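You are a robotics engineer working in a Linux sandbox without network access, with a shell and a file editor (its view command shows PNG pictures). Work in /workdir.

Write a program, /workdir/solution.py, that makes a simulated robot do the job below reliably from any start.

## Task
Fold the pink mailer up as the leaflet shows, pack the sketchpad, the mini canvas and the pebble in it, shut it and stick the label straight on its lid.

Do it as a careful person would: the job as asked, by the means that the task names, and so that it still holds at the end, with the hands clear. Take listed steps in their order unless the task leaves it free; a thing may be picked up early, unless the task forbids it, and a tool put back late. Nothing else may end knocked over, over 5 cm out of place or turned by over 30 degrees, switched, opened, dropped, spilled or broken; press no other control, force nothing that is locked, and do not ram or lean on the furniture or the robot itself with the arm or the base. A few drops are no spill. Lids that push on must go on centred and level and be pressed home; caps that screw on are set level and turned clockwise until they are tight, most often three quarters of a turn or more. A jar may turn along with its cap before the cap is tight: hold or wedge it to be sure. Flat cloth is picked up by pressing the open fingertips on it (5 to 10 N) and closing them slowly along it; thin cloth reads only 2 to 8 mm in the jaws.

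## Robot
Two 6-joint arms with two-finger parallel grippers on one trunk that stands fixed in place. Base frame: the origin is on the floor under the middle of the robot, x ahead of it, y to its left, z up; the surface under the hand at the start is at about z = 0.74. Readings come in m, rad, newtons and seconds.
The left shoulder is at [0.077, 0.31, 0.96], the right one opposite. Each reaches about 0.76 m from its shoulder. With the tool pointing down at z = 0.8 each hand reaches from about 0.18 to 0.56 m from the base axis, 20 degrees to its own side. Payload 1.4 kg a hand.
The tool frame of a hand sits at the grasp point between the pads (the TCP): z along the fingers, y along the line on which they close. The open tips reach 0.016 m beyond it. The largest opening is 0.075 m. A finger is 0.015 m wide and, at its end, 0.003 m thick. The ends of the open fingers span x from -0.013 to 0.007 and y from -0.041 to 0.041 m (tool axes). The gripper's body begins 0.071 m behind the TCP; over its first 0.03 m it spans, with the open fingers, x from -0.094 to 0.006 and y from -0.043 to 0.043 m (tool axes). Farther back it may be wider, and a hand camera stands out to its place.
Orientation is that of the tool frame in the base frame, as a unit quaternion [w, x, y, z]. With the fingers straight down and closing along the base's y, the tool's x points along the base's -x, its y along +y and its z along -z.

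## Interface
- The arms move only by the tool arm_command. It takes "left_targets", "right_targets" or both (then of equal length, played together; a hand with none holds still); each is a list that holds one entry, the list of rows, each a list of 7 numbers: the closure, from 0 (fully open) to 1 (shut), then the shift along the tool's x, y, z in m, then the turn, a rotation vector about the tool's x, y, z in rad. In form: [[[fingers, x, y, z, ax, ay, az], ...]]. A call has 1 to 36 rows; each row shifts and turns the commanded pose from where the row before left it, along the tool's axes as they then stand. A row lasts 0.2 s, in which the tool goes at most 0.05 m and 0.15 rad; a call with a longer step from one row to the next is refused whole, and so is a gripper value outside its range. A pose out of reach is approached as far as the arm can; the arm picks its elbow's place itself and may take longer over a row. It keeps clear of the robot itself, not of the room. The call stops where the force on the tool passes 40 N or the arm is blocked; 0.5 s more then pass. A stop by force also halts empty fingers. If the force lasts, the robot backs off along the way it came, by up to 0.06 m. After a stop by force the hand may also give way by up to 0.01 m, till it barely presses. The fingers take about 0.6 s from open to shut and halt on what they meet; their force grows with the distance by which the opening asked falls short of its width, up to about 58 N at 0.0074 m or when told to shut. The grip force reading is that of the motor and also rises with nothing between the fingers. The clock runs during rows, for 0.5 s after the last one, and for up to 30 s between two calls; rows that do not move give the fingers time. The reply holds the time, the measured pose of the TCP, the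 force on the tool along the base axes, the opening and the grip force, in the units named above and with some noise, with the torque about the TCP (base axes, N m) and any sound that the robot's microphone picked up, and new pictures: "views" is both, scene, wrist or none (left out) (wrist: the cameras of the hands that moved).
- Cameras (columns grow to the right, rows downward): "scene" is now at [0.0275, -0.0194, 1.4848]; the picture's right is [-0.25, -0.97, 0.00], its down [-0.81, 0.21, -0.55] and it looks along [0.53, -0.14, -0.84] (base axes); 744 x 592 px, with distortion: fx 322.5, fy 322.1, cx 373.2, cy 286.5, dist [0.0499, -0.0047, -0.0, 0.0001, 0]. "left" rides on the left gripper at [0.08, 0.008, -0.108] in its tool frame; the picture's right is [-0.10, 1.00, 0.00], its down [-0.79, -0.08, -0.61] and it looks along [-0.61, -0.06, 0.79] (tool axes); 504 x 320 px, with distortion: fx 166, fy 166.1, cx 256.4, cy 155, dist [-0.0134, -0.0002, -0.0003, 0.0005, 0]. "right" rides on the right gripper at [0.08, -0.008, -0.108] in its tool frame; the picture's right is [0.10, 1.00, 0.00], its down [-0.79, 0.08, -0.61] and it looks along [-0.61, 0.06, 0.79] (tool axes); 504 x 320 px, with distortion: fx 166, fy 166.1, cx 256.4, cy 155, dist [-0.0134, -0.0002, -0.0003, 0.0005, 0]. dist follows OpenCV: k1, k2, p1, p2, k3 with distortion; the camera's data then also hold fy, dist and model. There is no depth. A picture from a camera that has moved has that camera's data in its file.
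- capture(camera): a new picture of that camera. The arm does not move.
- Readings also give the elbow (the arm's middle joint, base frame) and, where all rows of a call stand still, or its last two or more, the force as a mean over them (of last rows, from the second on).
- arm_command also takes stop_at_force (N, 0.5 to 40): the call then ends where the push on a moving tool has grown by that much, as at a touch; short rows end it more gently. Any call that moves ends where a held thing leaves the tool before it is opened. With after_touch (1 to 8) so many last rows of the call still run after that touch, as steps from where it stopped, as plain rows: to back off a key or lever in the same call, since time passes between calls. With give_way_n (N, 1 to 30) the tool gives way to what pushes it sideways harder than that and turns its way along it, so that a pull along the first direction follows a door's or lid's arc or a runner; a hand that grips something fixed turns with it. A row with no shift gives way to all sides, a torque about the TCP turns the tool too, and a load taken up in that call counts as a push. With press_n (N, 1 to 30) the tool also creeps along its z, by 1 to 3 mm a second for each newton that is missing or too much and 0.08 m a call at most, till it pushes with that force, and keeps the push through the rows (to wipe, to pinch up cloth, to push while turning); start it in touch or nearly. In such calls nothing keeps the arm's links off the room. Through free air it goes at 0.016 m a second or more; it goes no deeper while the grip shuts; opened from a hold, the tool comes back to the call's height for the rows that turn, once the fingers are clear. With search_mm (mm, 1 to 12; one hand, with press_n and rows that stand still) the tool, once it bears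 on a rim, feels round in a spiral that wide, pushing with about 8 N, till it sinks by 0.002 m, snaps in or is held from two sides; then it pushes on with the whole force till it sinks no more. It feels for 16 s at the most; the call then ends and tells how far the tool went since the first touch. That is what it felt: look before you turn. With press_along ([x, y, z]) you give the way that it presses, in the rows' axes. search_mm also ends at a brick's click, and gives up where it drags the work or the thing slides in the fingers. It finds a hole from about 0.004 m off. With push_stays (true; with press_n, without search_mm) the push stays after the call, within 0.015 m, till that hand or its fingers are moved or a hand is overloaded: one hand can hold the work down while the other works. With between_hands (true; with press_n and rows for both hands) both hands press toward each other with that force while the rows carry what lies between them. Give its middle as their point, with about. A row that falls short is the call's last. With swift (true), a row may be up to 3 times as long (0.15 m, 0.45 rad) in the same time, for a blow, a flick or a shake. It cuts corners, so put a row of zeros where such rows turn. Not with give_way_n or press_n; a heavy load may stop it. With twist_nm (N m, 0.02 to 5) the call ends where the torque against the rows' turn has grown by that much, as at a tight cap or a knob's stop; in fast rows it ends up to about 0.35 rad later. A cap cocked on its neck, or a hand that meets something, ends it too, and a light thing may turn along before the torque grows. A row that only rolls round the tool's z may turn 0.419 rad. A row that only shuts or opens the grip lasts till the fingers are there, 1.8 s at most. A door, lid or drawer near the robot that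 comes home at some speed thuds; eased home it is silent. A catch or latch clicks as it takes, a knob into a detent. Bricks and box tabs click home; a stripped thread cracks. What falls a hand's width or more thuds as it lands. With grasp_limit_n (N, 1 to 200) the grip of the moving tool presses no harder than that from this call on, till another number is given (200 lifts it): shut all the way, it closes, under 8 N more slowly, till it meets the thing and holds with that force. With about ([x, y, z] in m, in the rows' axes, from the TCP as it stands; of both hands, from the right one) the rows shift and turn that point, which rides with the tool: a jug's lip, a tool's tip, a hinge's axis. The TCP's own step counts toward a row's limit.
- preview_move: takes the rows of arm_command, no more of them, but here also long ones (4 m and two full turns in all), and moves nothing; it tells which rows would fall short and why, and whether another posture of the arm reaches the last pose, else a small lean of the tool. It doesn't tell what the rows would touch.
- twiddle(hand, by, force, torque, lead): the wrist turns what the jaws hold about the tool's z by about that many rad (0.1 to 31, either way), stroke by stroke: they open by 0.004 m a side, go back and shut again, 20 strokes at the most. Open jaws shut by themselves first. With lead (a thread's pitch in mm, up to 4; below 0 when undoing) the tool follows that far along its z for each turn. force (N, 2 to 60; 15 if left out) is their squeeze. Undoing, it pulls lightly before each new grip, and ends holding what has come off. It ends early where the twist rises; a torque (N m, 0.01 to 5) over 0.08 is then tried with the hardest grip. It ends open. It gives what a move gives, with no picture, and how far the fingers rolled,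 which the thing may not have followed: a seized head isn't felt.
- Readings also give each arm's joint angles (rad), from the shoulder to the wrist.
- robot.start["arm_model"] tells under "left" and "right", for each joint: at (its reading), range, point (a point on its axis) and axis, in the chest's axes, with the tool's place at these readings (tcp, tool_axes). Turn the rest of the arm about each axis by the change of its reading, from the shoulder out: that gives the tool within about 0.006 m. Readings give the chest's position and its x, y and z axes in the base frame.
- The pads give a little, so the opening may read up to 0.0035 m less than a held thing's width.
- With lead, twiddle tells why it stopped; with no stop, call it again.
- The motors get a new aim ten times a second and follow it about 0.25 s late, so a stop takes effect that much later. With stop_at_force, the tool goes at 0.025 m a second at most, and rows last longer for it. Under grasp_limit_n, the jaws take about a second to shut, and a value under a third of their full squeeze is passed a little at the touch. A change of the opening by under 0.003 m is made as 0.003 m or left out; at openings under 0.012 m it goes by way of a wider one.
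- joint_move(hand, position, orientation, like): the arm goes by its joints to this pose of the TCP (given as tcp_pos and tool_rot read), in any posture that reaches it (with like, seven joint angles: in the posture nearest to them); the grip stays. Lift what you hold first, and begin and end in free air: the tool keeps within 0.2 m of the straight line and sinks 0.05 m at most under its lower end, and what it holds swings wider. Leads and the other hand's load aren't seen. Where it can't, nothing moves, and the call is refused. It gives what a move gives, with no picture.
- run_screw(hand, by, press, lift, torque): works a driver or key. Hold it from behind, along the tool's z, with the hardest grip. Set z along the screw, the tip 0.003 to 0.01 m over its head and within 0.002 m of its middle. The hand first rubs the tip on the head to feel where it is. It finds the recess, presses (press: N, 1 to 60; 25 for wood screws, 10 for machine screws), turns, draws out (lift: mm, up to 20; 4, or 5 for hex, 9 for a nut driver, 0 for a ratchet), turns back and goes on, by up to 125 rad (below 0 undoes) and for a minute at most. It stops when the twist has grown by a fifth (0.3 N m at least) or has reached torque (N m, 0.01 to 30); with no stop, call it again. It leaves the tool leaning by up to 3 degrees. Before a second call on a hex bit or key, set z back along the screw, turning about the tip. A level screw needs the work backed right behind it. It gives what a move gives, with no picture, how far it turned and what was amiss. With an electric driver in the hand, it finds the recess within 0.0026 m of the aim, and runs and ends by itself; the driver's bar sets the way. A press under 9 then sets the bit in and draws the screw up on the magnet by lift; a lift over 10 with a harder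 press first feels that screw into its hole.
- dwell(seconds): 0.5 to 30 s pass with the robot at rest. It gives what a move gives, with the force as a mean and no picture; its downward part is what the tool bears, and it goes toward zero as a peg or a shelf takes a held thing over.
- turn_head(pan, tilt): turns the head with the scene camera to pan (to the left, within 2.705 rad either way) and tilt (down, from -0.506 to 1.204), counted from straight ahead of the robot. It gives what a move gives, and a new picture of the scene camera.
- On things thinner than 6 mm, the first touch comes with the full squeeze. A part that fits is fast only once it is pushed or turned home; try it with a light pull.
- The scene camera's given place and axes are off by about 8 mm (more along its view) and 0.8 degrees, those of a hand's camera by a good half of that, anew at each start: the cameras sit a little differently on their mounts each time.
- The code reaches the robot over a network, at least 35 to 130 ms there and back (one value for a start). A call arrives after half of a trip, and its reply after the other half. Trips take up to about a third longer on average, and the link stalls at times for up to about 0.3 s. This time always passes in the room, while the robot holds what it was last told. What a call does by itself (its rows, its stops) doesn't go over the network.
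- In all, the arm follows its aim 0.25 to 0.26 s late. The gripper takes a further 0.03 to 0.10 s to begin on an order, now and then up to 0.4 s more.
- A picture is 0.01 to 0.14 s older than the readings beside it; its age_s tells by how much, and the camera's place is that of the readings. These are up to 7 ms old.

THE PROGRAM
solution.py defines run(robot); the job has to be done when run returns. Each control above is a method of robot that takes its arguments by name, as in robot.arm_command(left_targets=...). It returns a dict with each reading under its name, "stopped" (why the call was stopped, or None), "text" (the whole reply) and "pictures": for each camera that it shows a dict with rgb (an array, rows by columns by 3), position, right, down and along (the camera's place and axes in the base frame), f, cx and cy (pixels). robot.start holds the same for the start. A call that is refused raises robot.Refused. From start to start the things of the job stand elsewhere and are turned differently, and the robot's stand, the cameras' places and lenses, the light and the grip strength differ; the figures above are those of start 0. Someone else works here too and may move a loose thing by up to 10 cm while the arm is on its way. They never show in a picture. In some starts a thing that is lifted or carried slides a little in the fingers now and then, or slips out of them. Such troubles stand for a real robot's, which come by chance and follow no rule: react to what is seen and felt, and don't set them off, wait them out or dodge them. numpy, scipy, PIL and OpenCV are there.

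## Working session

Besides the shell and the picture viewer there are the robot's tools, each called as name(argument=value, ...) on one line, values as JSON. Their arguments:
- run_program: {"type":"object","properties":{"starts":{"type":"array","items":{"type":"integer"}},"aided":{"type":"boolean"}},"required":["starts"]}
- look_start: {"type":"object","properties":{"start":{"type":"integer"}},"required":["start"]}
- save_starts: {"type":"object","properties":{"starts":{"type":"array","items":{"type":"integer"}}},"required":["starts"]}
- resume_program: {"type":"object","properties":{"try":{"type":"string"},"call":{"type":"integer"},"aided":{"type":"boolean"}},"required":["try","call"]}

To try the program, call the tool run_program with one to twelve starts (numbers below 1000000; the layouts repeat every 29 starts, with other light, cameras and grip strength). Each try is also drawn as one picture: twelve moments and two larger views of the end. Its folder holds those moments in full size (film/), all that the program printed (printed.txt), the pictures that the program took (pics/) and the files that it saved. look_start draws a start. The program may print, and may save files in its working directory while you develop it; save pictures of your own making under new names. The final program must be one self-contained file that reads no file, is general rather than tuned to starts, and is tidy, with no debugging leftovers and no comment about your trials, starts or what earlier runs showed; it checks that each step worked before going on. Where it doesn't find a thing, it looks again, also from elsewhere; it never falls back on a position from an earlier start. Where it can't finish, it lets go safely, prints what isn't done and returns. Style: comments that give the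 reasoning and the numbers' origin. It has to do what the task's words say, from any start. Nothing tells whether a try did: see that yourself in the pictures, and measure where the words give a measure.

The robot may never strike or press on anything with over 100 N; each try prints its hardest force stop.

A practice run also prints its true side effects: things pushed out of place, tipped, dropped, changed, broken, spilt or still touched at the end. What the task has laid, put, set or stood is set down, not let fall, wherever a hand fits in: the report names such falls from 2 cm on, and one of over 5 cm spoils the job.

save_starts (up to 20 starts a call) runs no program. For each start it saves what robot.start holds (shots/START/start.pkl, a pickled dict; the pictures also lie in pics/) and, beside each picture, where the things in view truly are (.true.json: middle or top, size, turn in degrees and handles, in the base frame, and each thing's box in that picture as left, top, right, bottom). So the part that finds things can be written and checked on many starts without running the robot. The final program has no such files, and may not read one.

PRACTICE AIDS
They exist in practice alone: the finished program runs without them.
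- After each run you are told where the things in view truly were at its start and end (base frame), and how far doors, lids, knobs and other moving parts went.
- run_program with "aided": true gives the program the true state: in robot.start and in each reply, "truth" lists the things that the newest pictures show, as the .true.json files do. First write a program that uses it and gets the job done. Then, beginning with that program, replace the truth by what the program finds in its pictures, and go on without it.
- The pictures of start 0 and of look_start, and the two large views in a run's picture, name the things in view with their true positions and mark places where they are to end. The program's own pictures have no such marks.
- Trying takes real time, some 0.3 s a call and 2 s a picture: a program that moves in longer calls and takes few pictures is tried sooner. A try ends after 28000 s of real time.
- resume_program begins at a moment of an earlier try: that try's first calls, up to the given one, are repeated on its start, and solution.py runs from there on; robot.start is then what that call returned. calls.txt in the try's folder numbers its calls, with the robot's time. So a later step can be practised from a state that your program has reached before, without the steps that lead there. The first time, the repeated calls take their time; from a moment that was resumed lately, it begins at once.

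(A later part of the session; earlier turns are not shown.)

```bash
cd /workdir && cat src/motion.py
```

```text
# --------------------------------------------------------------------------------------------------------- waypoints

class Trouble(Exception):
    """A step can't be done, or hasn't gone as it should."""


OPEN = .075
HARD = 200                                   # the grasp limit that lifts the limit
TIP = np.array([.001, 0, .016])              # between the fingers' ends, in the tool's frame
FRONT = (0, -1, 0)


def downward(force):
    return 0, 0, -force


class Way:
    """A waypoint: the pose of the hand's point `at`, the opening asked of the jaws and the force wanted there."""

    def __init__(self, tip, at, grip, push=(0, 0, 0), speed=.2, turn=.65, wait=0):
        self.tip, self.at, self.grip, self.push = tip, np.asarray(at, float), grip, np.asarray(push, float)
        self.speed, self.turn, self.wait = speed, turn, wait

    @property
    def tcp(self):
        return self.tip @ pose(p=-self.at)


def way_to(tcp, grip, **pace):
    return Way(tcp @ pose(p=TIP), TIP, grip, **pace)


def way(frame, tip, camera, lean=(0, 0), finger=None, gap=OPEN, grip=None, push=(0, 0, 0), back=0, **pace):
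    """The waypoint for fingers that point down at tip, with everything given in the frame's axes.

    The camera is on the side that `camera` names and the hand leans by so many degrees towards X and Y. tip is the end
    of the finger on the side that `finger` names, or else the middle between the two, `back` up from their ends. The
    jaws are `gap` apart, though they may be told to go to `grip`.
    """
    R = rot([0, math.radians(lean[0]), 0]) @ rot([-math.radians(lean[1]), 0, 0]) @ axes(-UP, camera)
    side = 0 if finger is None else np.sign(R[:, 1] @ finger)
    return Way(frame @ pose(R, tip), TIP + [0, side * gap / 2, -back], gap if grip is None else grip,
               frame[:3, :3] @ np.asarray(push, float), **pace)


def pair(frame, a, b, camera, lean, share=0, grip=None, push=(0, 0, 0), **pace):
    """The waypoint with one fingertip at a and the other at b; the push acts at that share of the way from a to b."""
    a, b = np.asarray(a, float), np.asarray(b, float)
    gap, line = length(b - a), unit(b - a)
    z = cross(line, camera)
    R = axes(-np.sign(z[2]) * z, cross(z, line))
    R = R @ rot([0, -math.radians(np.dot(lean, unit(R[:2, 0]))), 0])
    return Way(frame @ pose(R, a + share * (b - a)), TIP + [0, (share - .5) * gap * np.sign(R[:, 1] @ line), 0],
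               gap if grip is None else grip, frame[:3, :3] @ np.asarray(push, float), **pace)


# ----------------------------------------------------------------------------------------------------------- one arm

# The joints are springs with friction: their stiffness (N m / rad) and how far (rad) each trails a slow command. A force
# is made by commanding as far beyond the touch as the springs need for it, which the noisy force reading can't upset.
STIFFNESS = np.array([80., 80., 80., 10., 10., 10.])
DEAD_BAND = np.array([.004, .011, .009, .005, .007, .006])

# Balls that stand for the arm: three on the forearm, two on the wrist, and these in the tool's frame for the gripper,
# its camera and its fingers. Against the shelf on the trunk, all from the wrist on count with their own radii.
HAND_BALLS = np.array([[-.044, 0, -.125], [-.044, 0, -.085], [.08, 0, -.108], [-.022, 0, -.04], [-.003, 0, 0]])
RADII = np.array([.06, .05, .04, .063, .047, .047, .05, .025, .03, .006])
APART = RADII + [0, 0, 0, .002, .008, .012, .012, 0, 0, 0]      # the controller keeps the hands' bodies farther apart
SHELF, SHELF_RADII = np.array([[-1, -.461, .847], [.201, .461, .86]]), np.array([.063, .047, .047, .009, -.002, .018, -.01])
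# The corners of the gripper's body and of the camera, which reach the table first when the hand leans.
CORNERS = np.array(list(itertools.product((-.094, .006), (-.043, .043), (-.071, -.101)))
                   + list(itertools.product((.06, .1), (-.025, .025), (-.09, -.125))))


def hand_gap(tcp, opening, points):
    """How far the nearest of the points is from the fingers, the gripper's body and the camera, or a little less.

    A finger is straight on the camera's side, slopes at 45 degrees on the other, and thickens outwards.
    """
    P = (points - tcp[:3, 3]) @ tcp[:3, :3]
    P = P[(P * P).sum(axis=1) < .25 ** 2]
    x, y, up = P[:, 0], abs(P[:, 1]), TIP[2] - P[:, 2]
    beyond = y - opening / 2
    finger = np.max([x - .0065, (-.004 - up - x) / 1.41, -up, up - .087, -beyond,
                     beyond - np.interp(up, (0, .02, .045), (.003, .006, .015))], axis=0)
    body = np.max([x - .006, -.094 - x, y - .045, .087 - up, up - .19], axis=0)
    camera = np.max([-x, x - .1, y - .025, .106 - up, up - .141], axis=0)
    return np.min([finger, body, camera], initial=.1)


def ball_gap(centres, radii, points):
    return (np.sqrt(cdist(centres, points, 'sqeuclidean').min(axis=1, initial=1)) - radii).min()


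class Arm:
    """One arm. Poses are where the hand really is, as far as pictures have shown; only `told` is in the motors' terms."""

    def __init__(self, side, start):
        self.side, self.s = side, 1 if side == 'right' else -1
        self.offsets, self.rest = np.zeros(6), np.eye(4)
        self.read(start)
        self.rebase(self.opening)
        self.mount, self.mount_errors = inv(self.told) @ View(start['pictures'][side]).pose, []
        self.hold, self.let_go = None, None  # how it holds the mailer, and how to let go of it
        self.load, self.put_back = 0, None   # the radius of what it carries, and how to be rid of that

    def read(self, reply):
        self.q = np.delete(reply[self.side + '_joint angles'], 2)
        self.opening = reply[self.side + '_opening']

    def pose_at(self, q):
        return linkage(self.s, q + self.offsets).tool @ self.rest

    def solve(self, tcp):
        return joints(self.s, tcp @ inv(self.rest)) - self.offsets

    @property
    def tcp(self):
        return self.pose_at(self.q)

    @property
    def lag(self):
        """From the last waypoint to where its point of the hand has come to rest."""
        return apply(self.tcp, self.aim.at) - self.aim.tip[:3, 3]

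    def rebase(self, grip):
        """Goes on from where the hand stands, as the controller does after a stop, give or take some millimetres."""
        self.told, self.grip, self.exact = linkage(self.s, self.q).tool, grip, False
        self.aim, self.q_aim, self.lead = way_to(self.tcp, grip), self.q, np.zeros(6)

    def correct(self, change):
        """Takes in what a picture has told: six offsets of the joints, then a shift and a turn of the hand."""
        self.offsets, self.rest = self.offsets + change[:6], self.rest @ nudge(change[6:])
        self.aim.tip = self.pose_at(self.q_aim) @ pose(p=self.aim.at)

    def balls(self, q):
        tool, (_, _, elbow, wrist, centre, _), _ = linkage(self.s, q)
        return np.vstack([elbow, (2 * elbow + wrist) / 3, (elbow + 2 * wrist) / 3, wrist, centre, apply(tool, HAND_BALLS)])

    def give(self, q, at, push):
        """How far the joints yield when the hand's point `at` pushes with that force."""
        if not push.any():
            return 0
        links = linkage(self.s, q)
        return push @ jacobian(links, apply(links.tool, at))[:3] / STIFFNESS

    def plan(self, ways):
        """Cuts the waypoints up into rows. Returns these, as (opening, pose to tell), and the state after them."""
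        rows, q, told, A, grip = [], self.q_aim, self.told, self.aim, self.aim.grip
        lead = np.clip(self.lead + 2 * (q - self.q), -DEAD_BAND, DEAD_BAND)
        for B in ways:
            count = max(min(steps(T, B.tip, .2 * B.speed, .2 * B.turn) for T in (A.tip, A.tcp @ pose(p=B.at))),
                        math.ceil(abs(B.grip - A.grip) / .03), math.ceil(length(B.push - A.push) / 8))
            if B.push.any() and not A.push.any():
                # The touch may come late, and at over 0.045 m/s it would be a knock; 4 N take 9 mm of the command.
                count = max(count, math.ceil(length(B.push) / 4 + (B.tip - A.tip)[:3, 3] @ unit(B.push) / .009))
            for u in np.arange(1, count + 1) / count:
                at, before = A.at + u * (B.at - A.at), q
                q = self.solve(between(A.tip, B.tip, u) @ pose(p=-at))
                lead = np.clip(lead + 3 * (q - before), -DEAD_BAND, DEAD_BAND)
                beyond = q + lead + self.give(q, at, A.push + u * (B.push - A.push))
                goal = linkage(self.s, np.clip(beyond, RANGES[:, 0] + .01, RANGES[:, 1] - .01)).tool
                # The jaws don't make changes of under 3 mm truly, so small ones are saved up.
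                wanted = A.grip + u * (B.grip - A.grip)
                if u == 1 or min(abs(wanted - grip), abs(wanted - B.grip)) >= .004:
                    grip = wanted
                parts = steps(told, goal, .048, .145)
                rows += [(grip, between(told, goal, (k + 1) / parts)) for k in range(parts)]
                told = goal
            rows += rows[-1:] * B.wait
            A = B
        return rows, (A, q, lead)

    def row(self, grip, goal):
        step = inv(self.told) @ goal
        self.grip, self.told = grip, goal
        return [float(np.clip(1 - grip / OPEN, 0, 1)), *step[:3, 3].tolist(), *rotvec(step[:3, :3]).tolist()]

    def resume(self, rows):
        """The rest of a move that was stopped, led in from where the hand has been left."""
        (grip, goal), self.told, self.exact = rows[0], linkage(self.s, self.q).tool, False
        count = steps(self.told, goal, .03, .12)
        return [(grip, between(self.told, goal, (k + 1) / count)) for k in range(count)] + rows[1:]


# ----------------------------------------------------------------------------------------------------------- the rig

class Rig:
    """The robot and what is known of its surroundings. It carries moves out or, while rehearsing, only weighs them."""

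    def __init__(self, robot):
        self.robot, self.heard, self.labelled = robot, '', False
        self.arms = self.left, self.right = Arm('left', robot.start), Arm('right', robot.start)
        self.box, self.desk = Mailer((.45, -.15, -90)), Desk()      # somewhere ahead, till it has been found
        self.doubt, self.head_error = np.diag(DOUBT ** 2), np.eye(4)
        self.rehearsing, self.ease, self.floor, self.slack, self.why = False, 1, 0, 0, ''

    def other(self, arm):
        return self.left if arm is self.right else self.right

    def call(self, control, **arguments):
        try:
            reply = getattr(self.robot, control)(**arguments)
        except self.robot.Refused as refusal:
            for arm in self.arms:
                arm.rebase(arm.grip)
            raise Trouble(f'refused: {refusal}') from None
        self.heard += ''.join(re.findall(r'heard:.*', reply['text']))
        for arm in self.arms:
            if arm.side + '_opening' in reply:
                arm.read(reply)
        return reply

    # Rehearsing

    def need(self, room, least, plenty, why):
        """Notes how much room a rehearsed move has for something: an ease of 0 at the least, of 1 where it has plenty."""
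        ease = (room - least) / (plenty - least) + self.slack
        if self.rehearsing and ease < self.ease:
            self.ease, self.why = ease, why
            if ease <= self.floor:
                raise Trouble('no room: ' + why)

    def ease_of(self, step, *arguments, floor=0):
        """Goes through a step without moving. Returns its least ease, or 0 as soon as that is no more than floor."""
        saved = [(part, dict(vars(part))) for part in (self, self.box, self.desk, *self.arms)]
        self.rehearsing, self.ease, self.floor = True, 1, floor
        try:
            step(self, *arguments)
            return self.ease
        except Trouble:
            return 0
        finally:
            why = self.why
            for part, state in saved:
                vars(part).update(state)
            self.why = why

    def choose(self, step, options, costs=None):
        """The arguments for which the step has most ease; a cost of 1 halves that. Without costs, earlier ones are cheaper."""
        options = list(options)
        weights = .5 ** (np.linspace(0, 1, len(options)) if costs is None else np.asarray(costs))
        least, most = (self.floor, self.ease) if self.rehearsing else (0, 1)
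        best, merit = None, 0
        for k in np.argsort(-weights, kind='stable'):
            if merit >= most * weights[k]:
                break
            ease = self.ease_of(step, *options[k], floor=max(least, merit / weights[k]))
            if ease > 0:
                best, merit = options[k], min(ease, most) * weights[k]
        if best is None and not (self.rehearsing or self.slack):
            # Rather than give up, it uses up the safety margins.
            self.slack = .35
            try:
                return self.choose(step, options, costs)
            finally:
                self.slack = 0
        if best is None:
            raise Trouble(f'no room to {step.__name__.replace("_", " ")}: {self.why}')
        trace_choice(self, step, best)  #dev
        return best

    def do(self, step, options, costs=None):
        return step(self, *self.choose(step, options, costs))

    def trunk_gap(self, balls):
        outside = np.maximum(0, np.maximum(SHELF[0] - balls[3:], balls[3:] - SHELF[1]))
        return (np.linalg.norm(outside, axis=1) - SHELF_RADII).min()

    def arms_gap(self, arm, balls):
        other = self.other(arm)
        return (cdist(balls, other.balls(other.q_aim)) - APART[:, None] - APART).min()

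    def weigh(self, arm, w):
        """Rehearses one waypoint. The hand's way round the card is part of each step; the forearm's is checked here."""
        tcp = w.tcp
        q = arm.solve(tcp)
        beyond = q + arm.give(q, w.at, w.push)
        # A nearly straight elbow and a wrist near its singular poses follow their commands badly.
        self.need(min(q[2], beyond[2]) - STRAIGHT_ELBOW, .25, .5, 'out of reach')
        self.need(min((beyond - RANGES[:, 0]).min(), (RANGES[:, 1] - beyond).min()), .04, .16, 'a joint ends')
        self.need(min(q[4], math.pi - q[4]), .25, .4, 'the wrist is singular')
        balls = arm.balls(beyond)
        self.need(self.trunk_gap(balls), .008, .025, 'the trunk')
        self.need(self.arms_gap(arm, balls), .003, .022, 'the other arm')
        self.need(apply(tcp, CORNERS)[:, 2].min() - TABLE, .005, .013, 'the table')
        things = self.desk.points
        gap = max(w.grip, 2 * abs(w.at[1]))
        self.need(min(hand_gap(tcp, gap, things), ball_gap(balls[:5], RADII[:5], things)), -.002, .018, 'other things')
        self.need(ball_gap(balls[1:4], RADII[1:4] - .015, self.box.points()), 0, .015, 'the mailer')
        arm.q_aim, arm.aim = q, w

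    # Moving

    def move(self, arm, *ways, squeeze=None):
        """Takes a hand through waypoints, in straight lines. squeeze is the grasp limit from now on."""
        if self.rehearsing:
            for w in ways:
                self.weigh(arm, w)
            return
        rows, state = arm.plan(ways)
        queues = {arm: rows}
        while queues:
            count = min(36, max(map(len, queues.values())))
            arguments = {'grasp_limit_n': squeeze} if squeeze and len(queues) == 1 else {}
            for a, rows in queues.items():
                arguments[a.side + '_targets'] = [[a.row(*row) for row in (rows + rows[-1:] * count)[:count]]]
            reply = self.call('arm_command', **arguments)
            slip = re.search(r'row (\d+).*left the tool', reply['stopped'] or '')
            if slip and not arm.load:
                # Card that slides from between the pads ends a call as a lost grip does, and both hands stop pushing.
                queues = {a: a.resume(queues.get(a, [])[int(slip[1]):] or [(a.grip, a.told)]) for a in self.arms}
            elif reply['stopped'] or 'out of reach' in reply['text']:
                for a in self.arms if reply['stopped'] else queues:
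                    a.rebase(a.grip)
                trace(self, arm, reply)  #dev
                raise Trouble(reply['stopped'] or 'out of reach')
            else:
                queues = {a: rows[count:] for a, rows in queues.items() if rows[count:]}
        arm.aim, arm.q_aim, arm.lead = state
        trace(self, arm, reply)  #dev

    def trimmed(self, arm, w):
        """The waypoint, moved against the error with which the hand has reached its last one."""
        if not self.rehearsing:
            w.tip[:3, 3] -= arm.lag
        return w

    def clasp(self, arm, opening, squeeze=HARD):
        """Moves the jaws alone; such a row lasts till they are there."""
        if not self.rehearsing:
            reply = self.call('arm_command', grasp_limit_n=squeeze, **{arm.side + '_targets': [[arm.row(opening, arm.told)]]})
            trace(self, arm, reply)  #dev
        arm.aim = Way(arm.aim.tip, arm.aim.at, opening, arm.aim.push)

    def free_room(self, arm, q, opening, points):
        """The least gap between the arm and anything at all, for moves through the air."""
        tcp, balls = arm.pose_at(q), arm.balls(q)
        tip = apply(tcp, TIP)
        return min(hand_gap(tcp, opening, points), ball_gap(balls[:5], RADII[:5] - .01, points),
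                   ball_gap([tip], arm.load, points) if arm.load else 1, self.trunk_gap(balls), self.arms_gap(arm, balls),
                   apply(tcp, CORNERS)[:, 2].min() - TABLE, tip[2] - opening / 2 * abs(tcp[2, 1]) - TABLE)

    def route(self, arm, goal, opening):
        """Joint angles that lead to the goal through the air: straight, or by way of higher poses at either end."""
        points = np.vstack([self.desk.points, self.box.points()])
        ends = [(arm.pose_at(q), self.free_room(arm, q, opening, points)) for q in (arm.q_aim, goal)]

        def sound(q):
            return (q > RANGES[:, 0] + .03).all() and (q < RANGES[:, 1] - .03).all() and .2 < q[4] < 2.95

        def above(q, tcp):
            shifts = [h * way_out for h in (.04, .09, .16) for way_out in (UP, -tcp[:3, 2])]
            return [tuple(p) for p in [q] + [arm.solve(pose(p=d) @ tcp) for d in shifts] if p is q or sound(p)]

        def line(a, b, step=.035):
            # Each joint counts with its lever to the farthest part of the hand.
            return np.linspace(a, b, 2 + int(abs(np.subtract(b, a)) @ [.5, .5, .4, .25, .2, .1] / step))

        @functools.lru_cache(maxsize=None)
        def spare(a, b):
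            # 3 cm are wanted, since the arm cuts corners, but near the ends no more than these have themselves.
            least = 1
            for q in line(a, b):
                p = arm.pose_at(q)[:3, 3]
                wanted = min(.03, *(gap + .3 * length(p - tcp[:3, 3]) for tcp, gap in ends)) - .004
                least = min(least, self.free_room(arm, q, opening, points) - wanted)
            return least

        # Between the two ends, the hand may also pass a pose that is drawn in and up.
        highs = [(), *((((arm.q_aim[0] + goal[0]) / 2, lift, 1.4, 1.2, 1.57, (arm.q_aim[5] + goal[5]) / 2),) for lift in (.3, 0))]
        routes = [(tuple(arm.q_aim), a, *high, b, tuple(goal))
                  for a in above(arm.q_aim, ends[0][0]) for b in above(goal, ends[1][0]) for high in highs]
        routes.sort(key=lambda route: sum(len(line(a, b)) for a, b in zip(route, route[1:]) if a != b))
        best, most = None, -np.inf
        for route in routes:
            least = 0
            for leg in sorted(zip(route, route[1:]), key=lambda leg: len(line(*leg))):
                least = min(least, spare(*leg)) if least > most else least
            if least > most:
                best, most = route, least
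            if most >= 0:
                break
        trace_route(self, arm, best, most)  #dev
        return [line(a, b, .06)[1:] for a, b in zip(best, best[1:]) if a != b]

    def travel(self, arm, w):
        if self.rehearsing:
            return self.weigh(arm, w)
        opening = arm.opening if arm.load else w.grip
        legs = self.route(arm, arm.solve(w.tcp), max(arm.opening, opening))
        ways = [way_to(arm.pose_at(q), arm.aim.grip if leg is legs[0] and len(legs) > 1 else w.grip, speed=.22, turn=.7)
                for leg in legs for q in leg]
        self.move(arm, *ways[:-1], Way(w.tip, w.at, w.grip, speed=.1, turn=.4), squeeze=None if arm.load else HARD)
        if not arm.exact:
            # Rows only add to the commanded pose. A joint move sets it outright, which settles what a stop left open.
            x, y, z, scalar = Rotation.from_matrix(arm.told[:3, :3]).as_quat()
            self.call('joint_move', hand=arm.side, position=arm.told[:3, 3].tolist(), orientation=[scalar, x, y, z],
                      like=np.insert(arm.q_aim, 2, 0).tolist())
            arm.exact = True

    def park(self, arm):
        """Takes an arm aside, clear of the work and of the head camera's view."""
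        w = way(np.eye(4), [.23, -arm.s * .49, .97], (-1, 0, 0), gap=OPEN, grip=arm.aim.grip)
        if length(arm.aim.tip[:3, 3] - w.tip[:3, 3]) > .03:
            if self.rehearsing:
                arm.q_aim, arm.aim = arm.solve(w.tcp), w
            else:
                self.travel(arm, w)

    def jump(self, arm, w):
        """Brings a hand to a waypoint through the air, after the other one has made way, unless that one is at work."""
        other = self.other(arm)
        self.release(arm)
        if not (other.let_go or other.load):
            self.park(other)
        self.travel(arm, w)

    def release(self, *arms):
        for arm in arms:
            let_go, arm.let_go, arm.hold = arm.let_go, None, None
            if let_go:
                let_go()
```

```bash
cd /workdir && cat src/sight.py
```

```text
# ---------------------------------------------------------------------------------------------------------- pictures

PINK, GREEN = .07, -.045         # limits of View.hue, which is about 0.13 on the card and -0.09 on the table


class View:
    """A picture with its camera."""

    def __init__(self, picture):
        self.pose = pose(axes(picture['along'], picture['right']), picture['position'])
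        self.focal = np.array([picture['f'], picture.get('fy', picture['f'])])
        self.centre = np.array([picture['cx'], picture['cy']])
        self.distortion = picture.get('dist', (0, 0))
        self.rgb = cv2.GaussianBlur(np.asarray(picture['rgb'], np.float32), (0, 0), .8)
        self.grey = self.rgb.mean(axis=2)
        self.magenta = self.rgb[..., 0] + self.rgb[..., 2] - 2 * self.rgb[..., 1]
        self.hue = self.magenta / (3 * self.grey + 20)

    def stretch(self, p):
        r = (p * p).sum(axis=-1, keepdims=True)
        return 1 + self.distortion[0] * r + self.distortion[1] * r * r

    def pixels(self, points):
        """Where points, given in the camera's frame, show in the picture."""
        p = np.clip(points[..., :2] / np.maximum(points[..., 2:], .01), -2.5, 2.5)
        return self.centre + self.focal * p * self.stretch(p)

    def rays(self, uv):
        p = seen = (np.asarray(uv, float) - self.centre) / self.focal
        for _ in range(5):
            p = seen / self.stretch(p)
        return np.concatenate([p, np.ones_like(p[..., :1])], axis=-1)

    @staticmethod
    def sample(image, uv):
        uv = uv.astype(np.float32)
        return cv2.remap(image, uv[..., 0], uv[..., 1], cv2.INTER_LINEAR, borderMode=cv2.BORDER_REPLICATE)

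    def holds(self, uv):
        return ((uv > 3) & (uv < np.array(self.grey.shape[::-1]) - 4)).all(axis=-1)

    def chart(self, frame, half, cell):
        """A square grid about the origin of the frame's XY plane, and where its points show in the picture."""
        grid = square_grid(half, cell)
        return grid, self.pixels(apply(inv(self.pose) @ frame, np.pad(grid, ((0, 0), (0, 0), (0, 1)))))


def square_grid(half, cell):
    line = cell * np.arange(-round(half / cell), round(half / cell) + 1)
    return np.dstack(np.meshgrid(line, line))


# ------------------------------------------------------------------------------------ laying the model on a picture

def edge_samples(step=.004):
    """Points along all cut edges: their panel, their place on the flat blank and the normal that leaves the card."""
    panel, place, normal = [], [], []
    for i, name in enumerate(NAMES):
        slot = name == 'base'
        for chain in SLOTS if slot else PANELS[name][3]:
            chain = np.array(chain) / 1000
            for a, b in zip(chain, chain[1:]):
                n = unit([b[1] - a[1], a[0] - b[0]])
                if inside(((a + b) / 2 + .001 * n)[None], chain if slot else OUTLINES[i])[0] != slot:
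                    n = -n
                for p in np.linspace(a, b, round(length(b - a) / step - .2) + 2)[1:-1]:
                    panel.append(i)
                    place.append([*p, 0])
                    normal.append([*n, 0])
    return np.array(panel), np.array(place), np.array(normal)


EDGE_PANEL, EDGE_PLACE, EDGE_NORMAL = edge_samples()

Fit = collections.namedtuple('Fit', 'change doubt hits misses')


def each(poses, points):
    return np.einsum('nij,nj->ni', poses[:, :3, :3], points) + poses[:, :3, 3]


def normals(along):
    """Unit vectors square to these directions in a picture."""
    return along[:, ::-1] * [1, -1] / (np.linalg.norm(along, axis=1, keepdims=True) + 1e-9)


def first_hit(poses, rays):
    """How far along each ray from the camera the nearest panel lies (poses in the camera's frame)."""
    depth = np.full(len(rays), np.inf)
    for T, outline in zip(poses, OUTLINES):
        t = T[:3, 3] @ T[:3, 2] / (rays @ T[:3, 2] + 1e-12)
        P = (t[:, None] * rays - T[:3, 3]) @ T[:3, :2]
        hit = (t > .02) & (t < depth) & (P >= outline.min(axis=0)).all(axis=1) & (P <= outline.max(axis=0)).all(axis=1)
        hit[hit] = inside(P[hit], outline)
        depth[hit] = t[hit]
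    return depth


def edges_in_view(view, poses):
    """The samples that should show as a border of pink: their indices, places on the near face and normals in the picture.

    Pink ends where the table lies behind an edge and, less surely, at a slot and where the card's brown cut side shows.
    Also returns which samples are of the first kind.
    """
    T = poses[EDGE_PANEL]
    sight = each(T, EDGE_PLACE)
    facing = -(T[:, :3, 2] * sight).sum(axis=1) / np.linalg.norm(sight, axis=1)
    place = EDGE_PLACE + np.sign(facing)[:, None] * [0, 0, CARD / 2]
    P = each(T, place)
    uv = view.pixels(P)
    along = view.pixels(each(T, place + .001 * np.cross(EDGE_NORMAL, UP))) - uv
    across = view.pixels(each(T, place + .001 * EDGE_NORMAL)) - uv
    normal = normals(along)
    normal *= np.sign((normal * across).sum(axis=1, keepdims=True))
    free = first_hit(poses, P / P[:, 2:]) > P[:, 2] - .002
    outline = np.isinf(first_hit(poses, view.rays(uv + 2 * normal)))
    cut_shows = ((view.pixels(each(T, 2 * EDGE_PLACE - place)) - uv) * normal).sum(axis=1) > 1.2
    for s in (-1, 1):
        # An inner wall that is home fills the slots beside it.
        foot = apply(inv(poses[0]) @ poses[NAMES.index(('inner', s))], [s * .2252, 0, 0])
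        free &= ~((EDGE_PANEL == 0) & (abs(EDGE_PLACE[:, 0] - foot[0]) < .015) & (foot[2] < .015))
    keep = np.flatnonzero((P[:, 2] > .04) & view.holds(uv) & free & (outline | cut_shows | (EDGE_PANEL == 0)) & (abs(facing) > .08))
    return keep, place[keep], normal[keep], outline[keep]


def borders(view, uv, normal, reach):
    """How far along each normal (px) the nearest place lies where pink ends; nan if there is none within reach."""
    offsets = np.arange(-reach - 2, reach + 2.5, .5)
    line = uv[:, None] + offsets[:, None] * normal[:, None]
    magenta, hue = view.sample(view.magenta, line), view.sample(view.hue, line)
    fall = magenta[:, 2:-6] - magenta[:, 6:-2]
    before, after = hue[:, :-8], np.minimum(hue[:, 6:-2], hue[:, 8:])
    peak = np.zeros_like(fall, bool)
    peak[:, 1:-1] = (fall[:, 1:-1] >= fall[:, :-2]) & (fall[:, 1:-1] > fall[:, 2:])
    good = peak & (before > PINK) & (after < .62 * before) & (fall > 8) & view.holds(line[:, 4:-4])
    best = np.where(good, abs(offsets[4:-4]), np.inf).argmin(axis=1).clip(1, fall.shape[1] - 2)
    rows = np.arange(len(uv))
    a, b, c = (fall[rows, best + k] for k in (-1, 0, 1))
    return np.where(good[rows, best], offsets[4 + best] + .25 * (a - c) / np.minimum(a - 2 * b + c, -1e-6), np.nan)


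def align(view, poses_for, sigma):
    """Finds the changes, of spread sigma, that lay the model's edges on the picture's, from coarse to fine.

    poses_for(changes) gives the panels' poses in the camera's frame.
    """
    x, count = np.zeros(len(sigma)), len(sigma)
    for reach in (28, 28, 20, 14, 9, 6, 4, 3):
        keep, place, normal, outline = edges_in_view(view, poses_for(x))
        if len(keep) < 20:
            return Fit(x, np.diag(sigma ** 2), 0, 0)

        def image(x):
            return view.pixels(each(poses_for(x)[EDGE_PANEL[keep]], place))

        uv = image(x)
        gap = borders(view, uv, normal, reach)
        seen = np.isfinite(gap)
        J = np.column_stack([100 * ((image(x + .01 * d) - uv) * normal).sum(axis=1) for d in np.diag(sigma)])[seen]
        step, scale = np.zeros(count), reach / 2
        for _ in range(6):
            weight = 1 / (1 + ((gap[seen] - J @ step) / scale) ** 2) ** 2 / (4 * scale ** 2 + 1)
            H = J.T @ (weight[:, None] * J) + np.eye(count)
            step = np.linalg.solve(H, J.T @ (weight * gap[seen]) - x / sigma)
            scale = max(.8 * scale, .7)
        x = x + step * sigma
    hits = np.zeros(len(keep), bool)
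    hits[seen] = abs(gap[seen] - J @ step) < 1.3
    # Where neither pink nor the green table lies on the card's side of an edge, an arm hides it.
    hue = view.sample(view.hue, (image(x) - 1.5 * normal)[None])[0]
    misses = (~hits & ((hue > PINK) | (hue < GREEN))) * np.where(outline, 1, .3)
    INFO[hits.sum(), misses.sum()] = image(x), hits, misses  #dev
    return Fit(x, np.linalg.inv(H) * np.outer(sigma, sigma), hits.sum(), misses.sum())


def cover(view, poses):
    """Pink pixels less green ones within the model's silhouette."""
    mask = np.zeros(view.hue.shape, np.uint8)
    for T, outline in zip(poses, OUTLINES):
        ring = view.pixels(around(outline, .02) @ T[:3, :2].T + T[:3, 3])
        cv2.fillPoly(mask, [np.round(4 * ring).astype(np.int32)], 1, shift=2)
    hue = view.hue[mask > 0]
    return (hue > PINK).sum() - (hue < GREEN).sum()


def snap(view, picture, image, outward, spread, reaches, lead=(0, 0)):
    """Finds the changes, of that spread, that lay an outline where a picture's value falls most steeply.

    image(changes) gives the outline's pixels. The search goes along their normals, at first from `lead` beside them.
    Also returns the share of the outline that has found an edge.
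    """
    x, lead = np.zeros(len(spread)), np.asarray(lead)
    for reach in reaches:
        uv, offsets = image(x), np.arange(-reach, reach + .05, .1)
        line = (uv + lead)[:, None] + offsets[:, None] * outward[:, None]
        fall = view.sample(picture, line - .7 * outward[:, None]) - view.sample(picture, line + .7 * outward[:, None])
        gap = offsets[fall.argmax(axis=1)]
        weight = (fall.max(axis=1) > 6) * view.holds(uv) / (1 + (2.5 * gap / reach) ** 2) ** 2
        J = np.column_stack([100 * ((image(x + .01 * d) - uv) * outward).sum(axis=1) for d in np.diag(spread)])
        x = x + spread * np.linalg.solve(J.T @ (weight[:, None] * J) + np.eye(len(x)), J.T @ (weight * (gap + outward @ lead)) - x / spread)
        lead = np.zeros(2)
    return x, (weight > .5).mean()


# A finger's last 20 mm as its camera sees it: x, distance from the pad's plane, z (mm), and the samples on each stretch.
FINGER = np.array([(-20, .7, -1), (-4, .3, 14.5), (6.5, .25, 16), (6.5, 3.1, 16), (6.5, 6.8, -4)]) / 1000
FINGER_SAMPLES = (8, 5, 3, 10)


def mount_error(view, tool, opening):
    """The shift of a camera on its hand that lays the fingers' outline on its picture; None if that doesn't show well."""
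    place, along = [], []
    for side in (-1, 1):
        points = FINGER * [1, side, 1] + [0, side * opening / 2, 0]
        for a, b, count in zip(points, points[1:], FINGER_SAMPLES):
            place += [a + u * (b - a) for u in (np.arange(count) + .5) / count]
            along += [side * unit(b - a)] * count
    place, along, to_camera = np.array(place), np.array(along), inv(view.pose) @ tool

    def image(shift):
        return view.pixels(apply(to_camera, place - shift))

    normal = normals(image(-.001 * along) - image(0))
    # A coarse search over shifts of the picture comes first, since the mount may be off by more than a fingertip's width.
    light, shifts = np.log(view.grey + 10), square_grid(10, .5).reshape(-1, 2)
    uv = image(0) + shifts[:, None]
    coarse = shifts[np.minimum(view.sample(light, uv + normal) - view.sample(light, uv - normal), .3).sum(axis=1).argmax()]
    shift, share = snap(view, -view.grey, image, normal, np.full(3, .016), [2.5] * 4, coarse)
    return shift if share > .9 else None


def take_picture(G, arm, towards=None):
    """A view from a hand, or (arm None) from the head turned towards a place, with the camera where it really is.

    Also returns the pose of what carries the camera, and the camera's mount on that.
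    """
    if arm is None:
        x, y = towards[:2]
        tilt = min(1.15, math.atan2(1.48 - TABLE, math.hypot(x, y)))
        view = View(G.call('turn_head', pan=math.atan2(y, x), tilt=tilt)['pictures']['scene'])
        carrier, mount = view.pose @ G.head_error, np.eye(4)
    else:
        view = View(G.call('capture', camera=arm.side)['pictures'][arm.side])
        read = view.pose @ inv(arm.mount)
        if arm.opening > .03 and len(arm.mount_errors) < 5 and not arm.load:
            error = mount_error(view, read, arm.opening)
            arm.mount_errors += [] if error is None else [error]
        carrier = read @ inv(linkage(arm.s, arm.q).tool) @ arm.tcp
        mount = pose(p=np.median(arm.mount_errors or [np.zeros(3)], axis=0)) @ arm.mount
    view.pose = carrier @ mount
    return view, carrier, mount


def fit_mailer(box, view, carrier, mount, root, loose, guesses):
    """Fits the carrier's error and the mailer's place (together root times the first nine changes), and the angles.

    loose gives the spread of the angles that are in doubt. Of the guesses for them, the one that fits best wins.
    """
    sigma = np.r_[np.ones(9), [loose.get(name, .1 if name == 'base' else 1.5) for name in NAMES]]
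    results = []
    for guess in guesses:
        angles = np.array([guess.get(name, box.angle[name]) for name in NAMES], float)
        folded = functools.lru_cache(maxsize=4)(lambda change: panel_poses(angles + change))

        def poses_for(x):
            change = root @ x[:9]
            return inv(carrier @ nudge(change) @ mount) @ on_table(*box.place + change[6:]) @ folded(tuple(x[9:]))

        fit = align(view, poses_for, sigma)
        score = fit.hits - fit.misses + cover(view, poses_for(fit.change)) / 15
        results.append((score, fit, angles + fit.change[9:]))
    return max(results, key=lambda result: result[0])[1:]


# What the pictures keep up to date, by its spread at the start: for each arm the joints' offsets and what these leave
# unexplained at the hand, the head camera's error, and the mailer's place. The hand's part wanders between pictures.
DOUBT = np.array(([.02] * 3 + [.04] * 3 + [.003] * 3 + [.012] * 3) * 2 + [.008] * 3 + [.015] * 3 + [.02, .02, 5])
WANDER = np.array([.001] * 3 + [.004] * 3)


def sight(G, arm, slide=.004, loose=None, guesses=({},), picture=None):
    """One step of a Kalman filter: a picture of the mailer corrects the robot's errors, the place and the angles.

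    slide is how far the mailer may have moved since the last one. Returns whether the model could be laid on it.
    """
    if G.rehearsing:
        return True
    if FAKE: return True  #dev
    view, carrier, mount = picture or take_picture(G, arm, G.box.place)
    J, noise = np.zeros((9, len(DOUBT))), np.zeros(len(DOUBT))
    J[6:, 30:], noise[30:] = np.eye(3), (slide, slide, 400 * slide)
    if arm:
        k = 12 * G.arms.index(arm)
        J[:6, k:k + 6] = np.kron(np.eye(2), carrier[:3, :3].T) @ jacobian(linkage(arm.s, arm.q + arm.offsets), carrier[:3, 3])
        J[:6, k + 6:k + 12], noise[k + 6:k + 12] = np.eye(6), WANDER
    else:
        J[:6, 24:30] = np.eye(6)
    G.doubt = G.doubt + np.diag(noise ** 2)
    best = None
    for widen in (0, 4):
        doubt = G.doubt + np.diag((widen * noise) ** 2)
        root = np.linalg.cholesky(J @ doubt @ J.T)
        fit, angles = fit_mailer(G.box, view, carrier, mount, root, loose or {}, guesses)
        if best is None or fit.hits - fit.misses > best[0].hits - best[0].misses + 10:
            best = fit, angles, doubt, root
        if fit.hits > 4 * fit.misses:
            break
    fit, angles, doubt, root = best
    good = fit.hits > max(50, 2 * fit.misses)
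    if good:
        gain = doubt @ J.T @ np.linalg.inv(root.T)
        change = gain @ fit.change[:9]
        G.doubt = doubt - gain @ (np.eye(9) - fit.doubt[:9, :9]) @ gain.T
        G.left.correct(change[:12])
        G.right.correct(change[12:24])
        G.head_error = G.head_error @ nudge(change[24:30])
        G.box.place = G.box.place + change[30:]
        G.box.bend(dict(zip(NAMES, angles)))
    trace_look(G, arm, view, fit, loose or {}, good, root @ fit.change[:9])  #dev
    return good


def look(G, arm, slide=.004, loose=None, guesses=({},)):
    if not sight(G, arm, slide, loose, guesses):
        raise Trouble('the mailer is not as it was thought to be')


def check(G, arm, slide=.004):
    """Looks how the last move has left the creases; a rehearsal takes it that they are as they should be."""
    box = G.box
    box.bend(box.guesses[0])
    look(G, arm, slide, box.loose, box.guesses)
    box.expect({})
```

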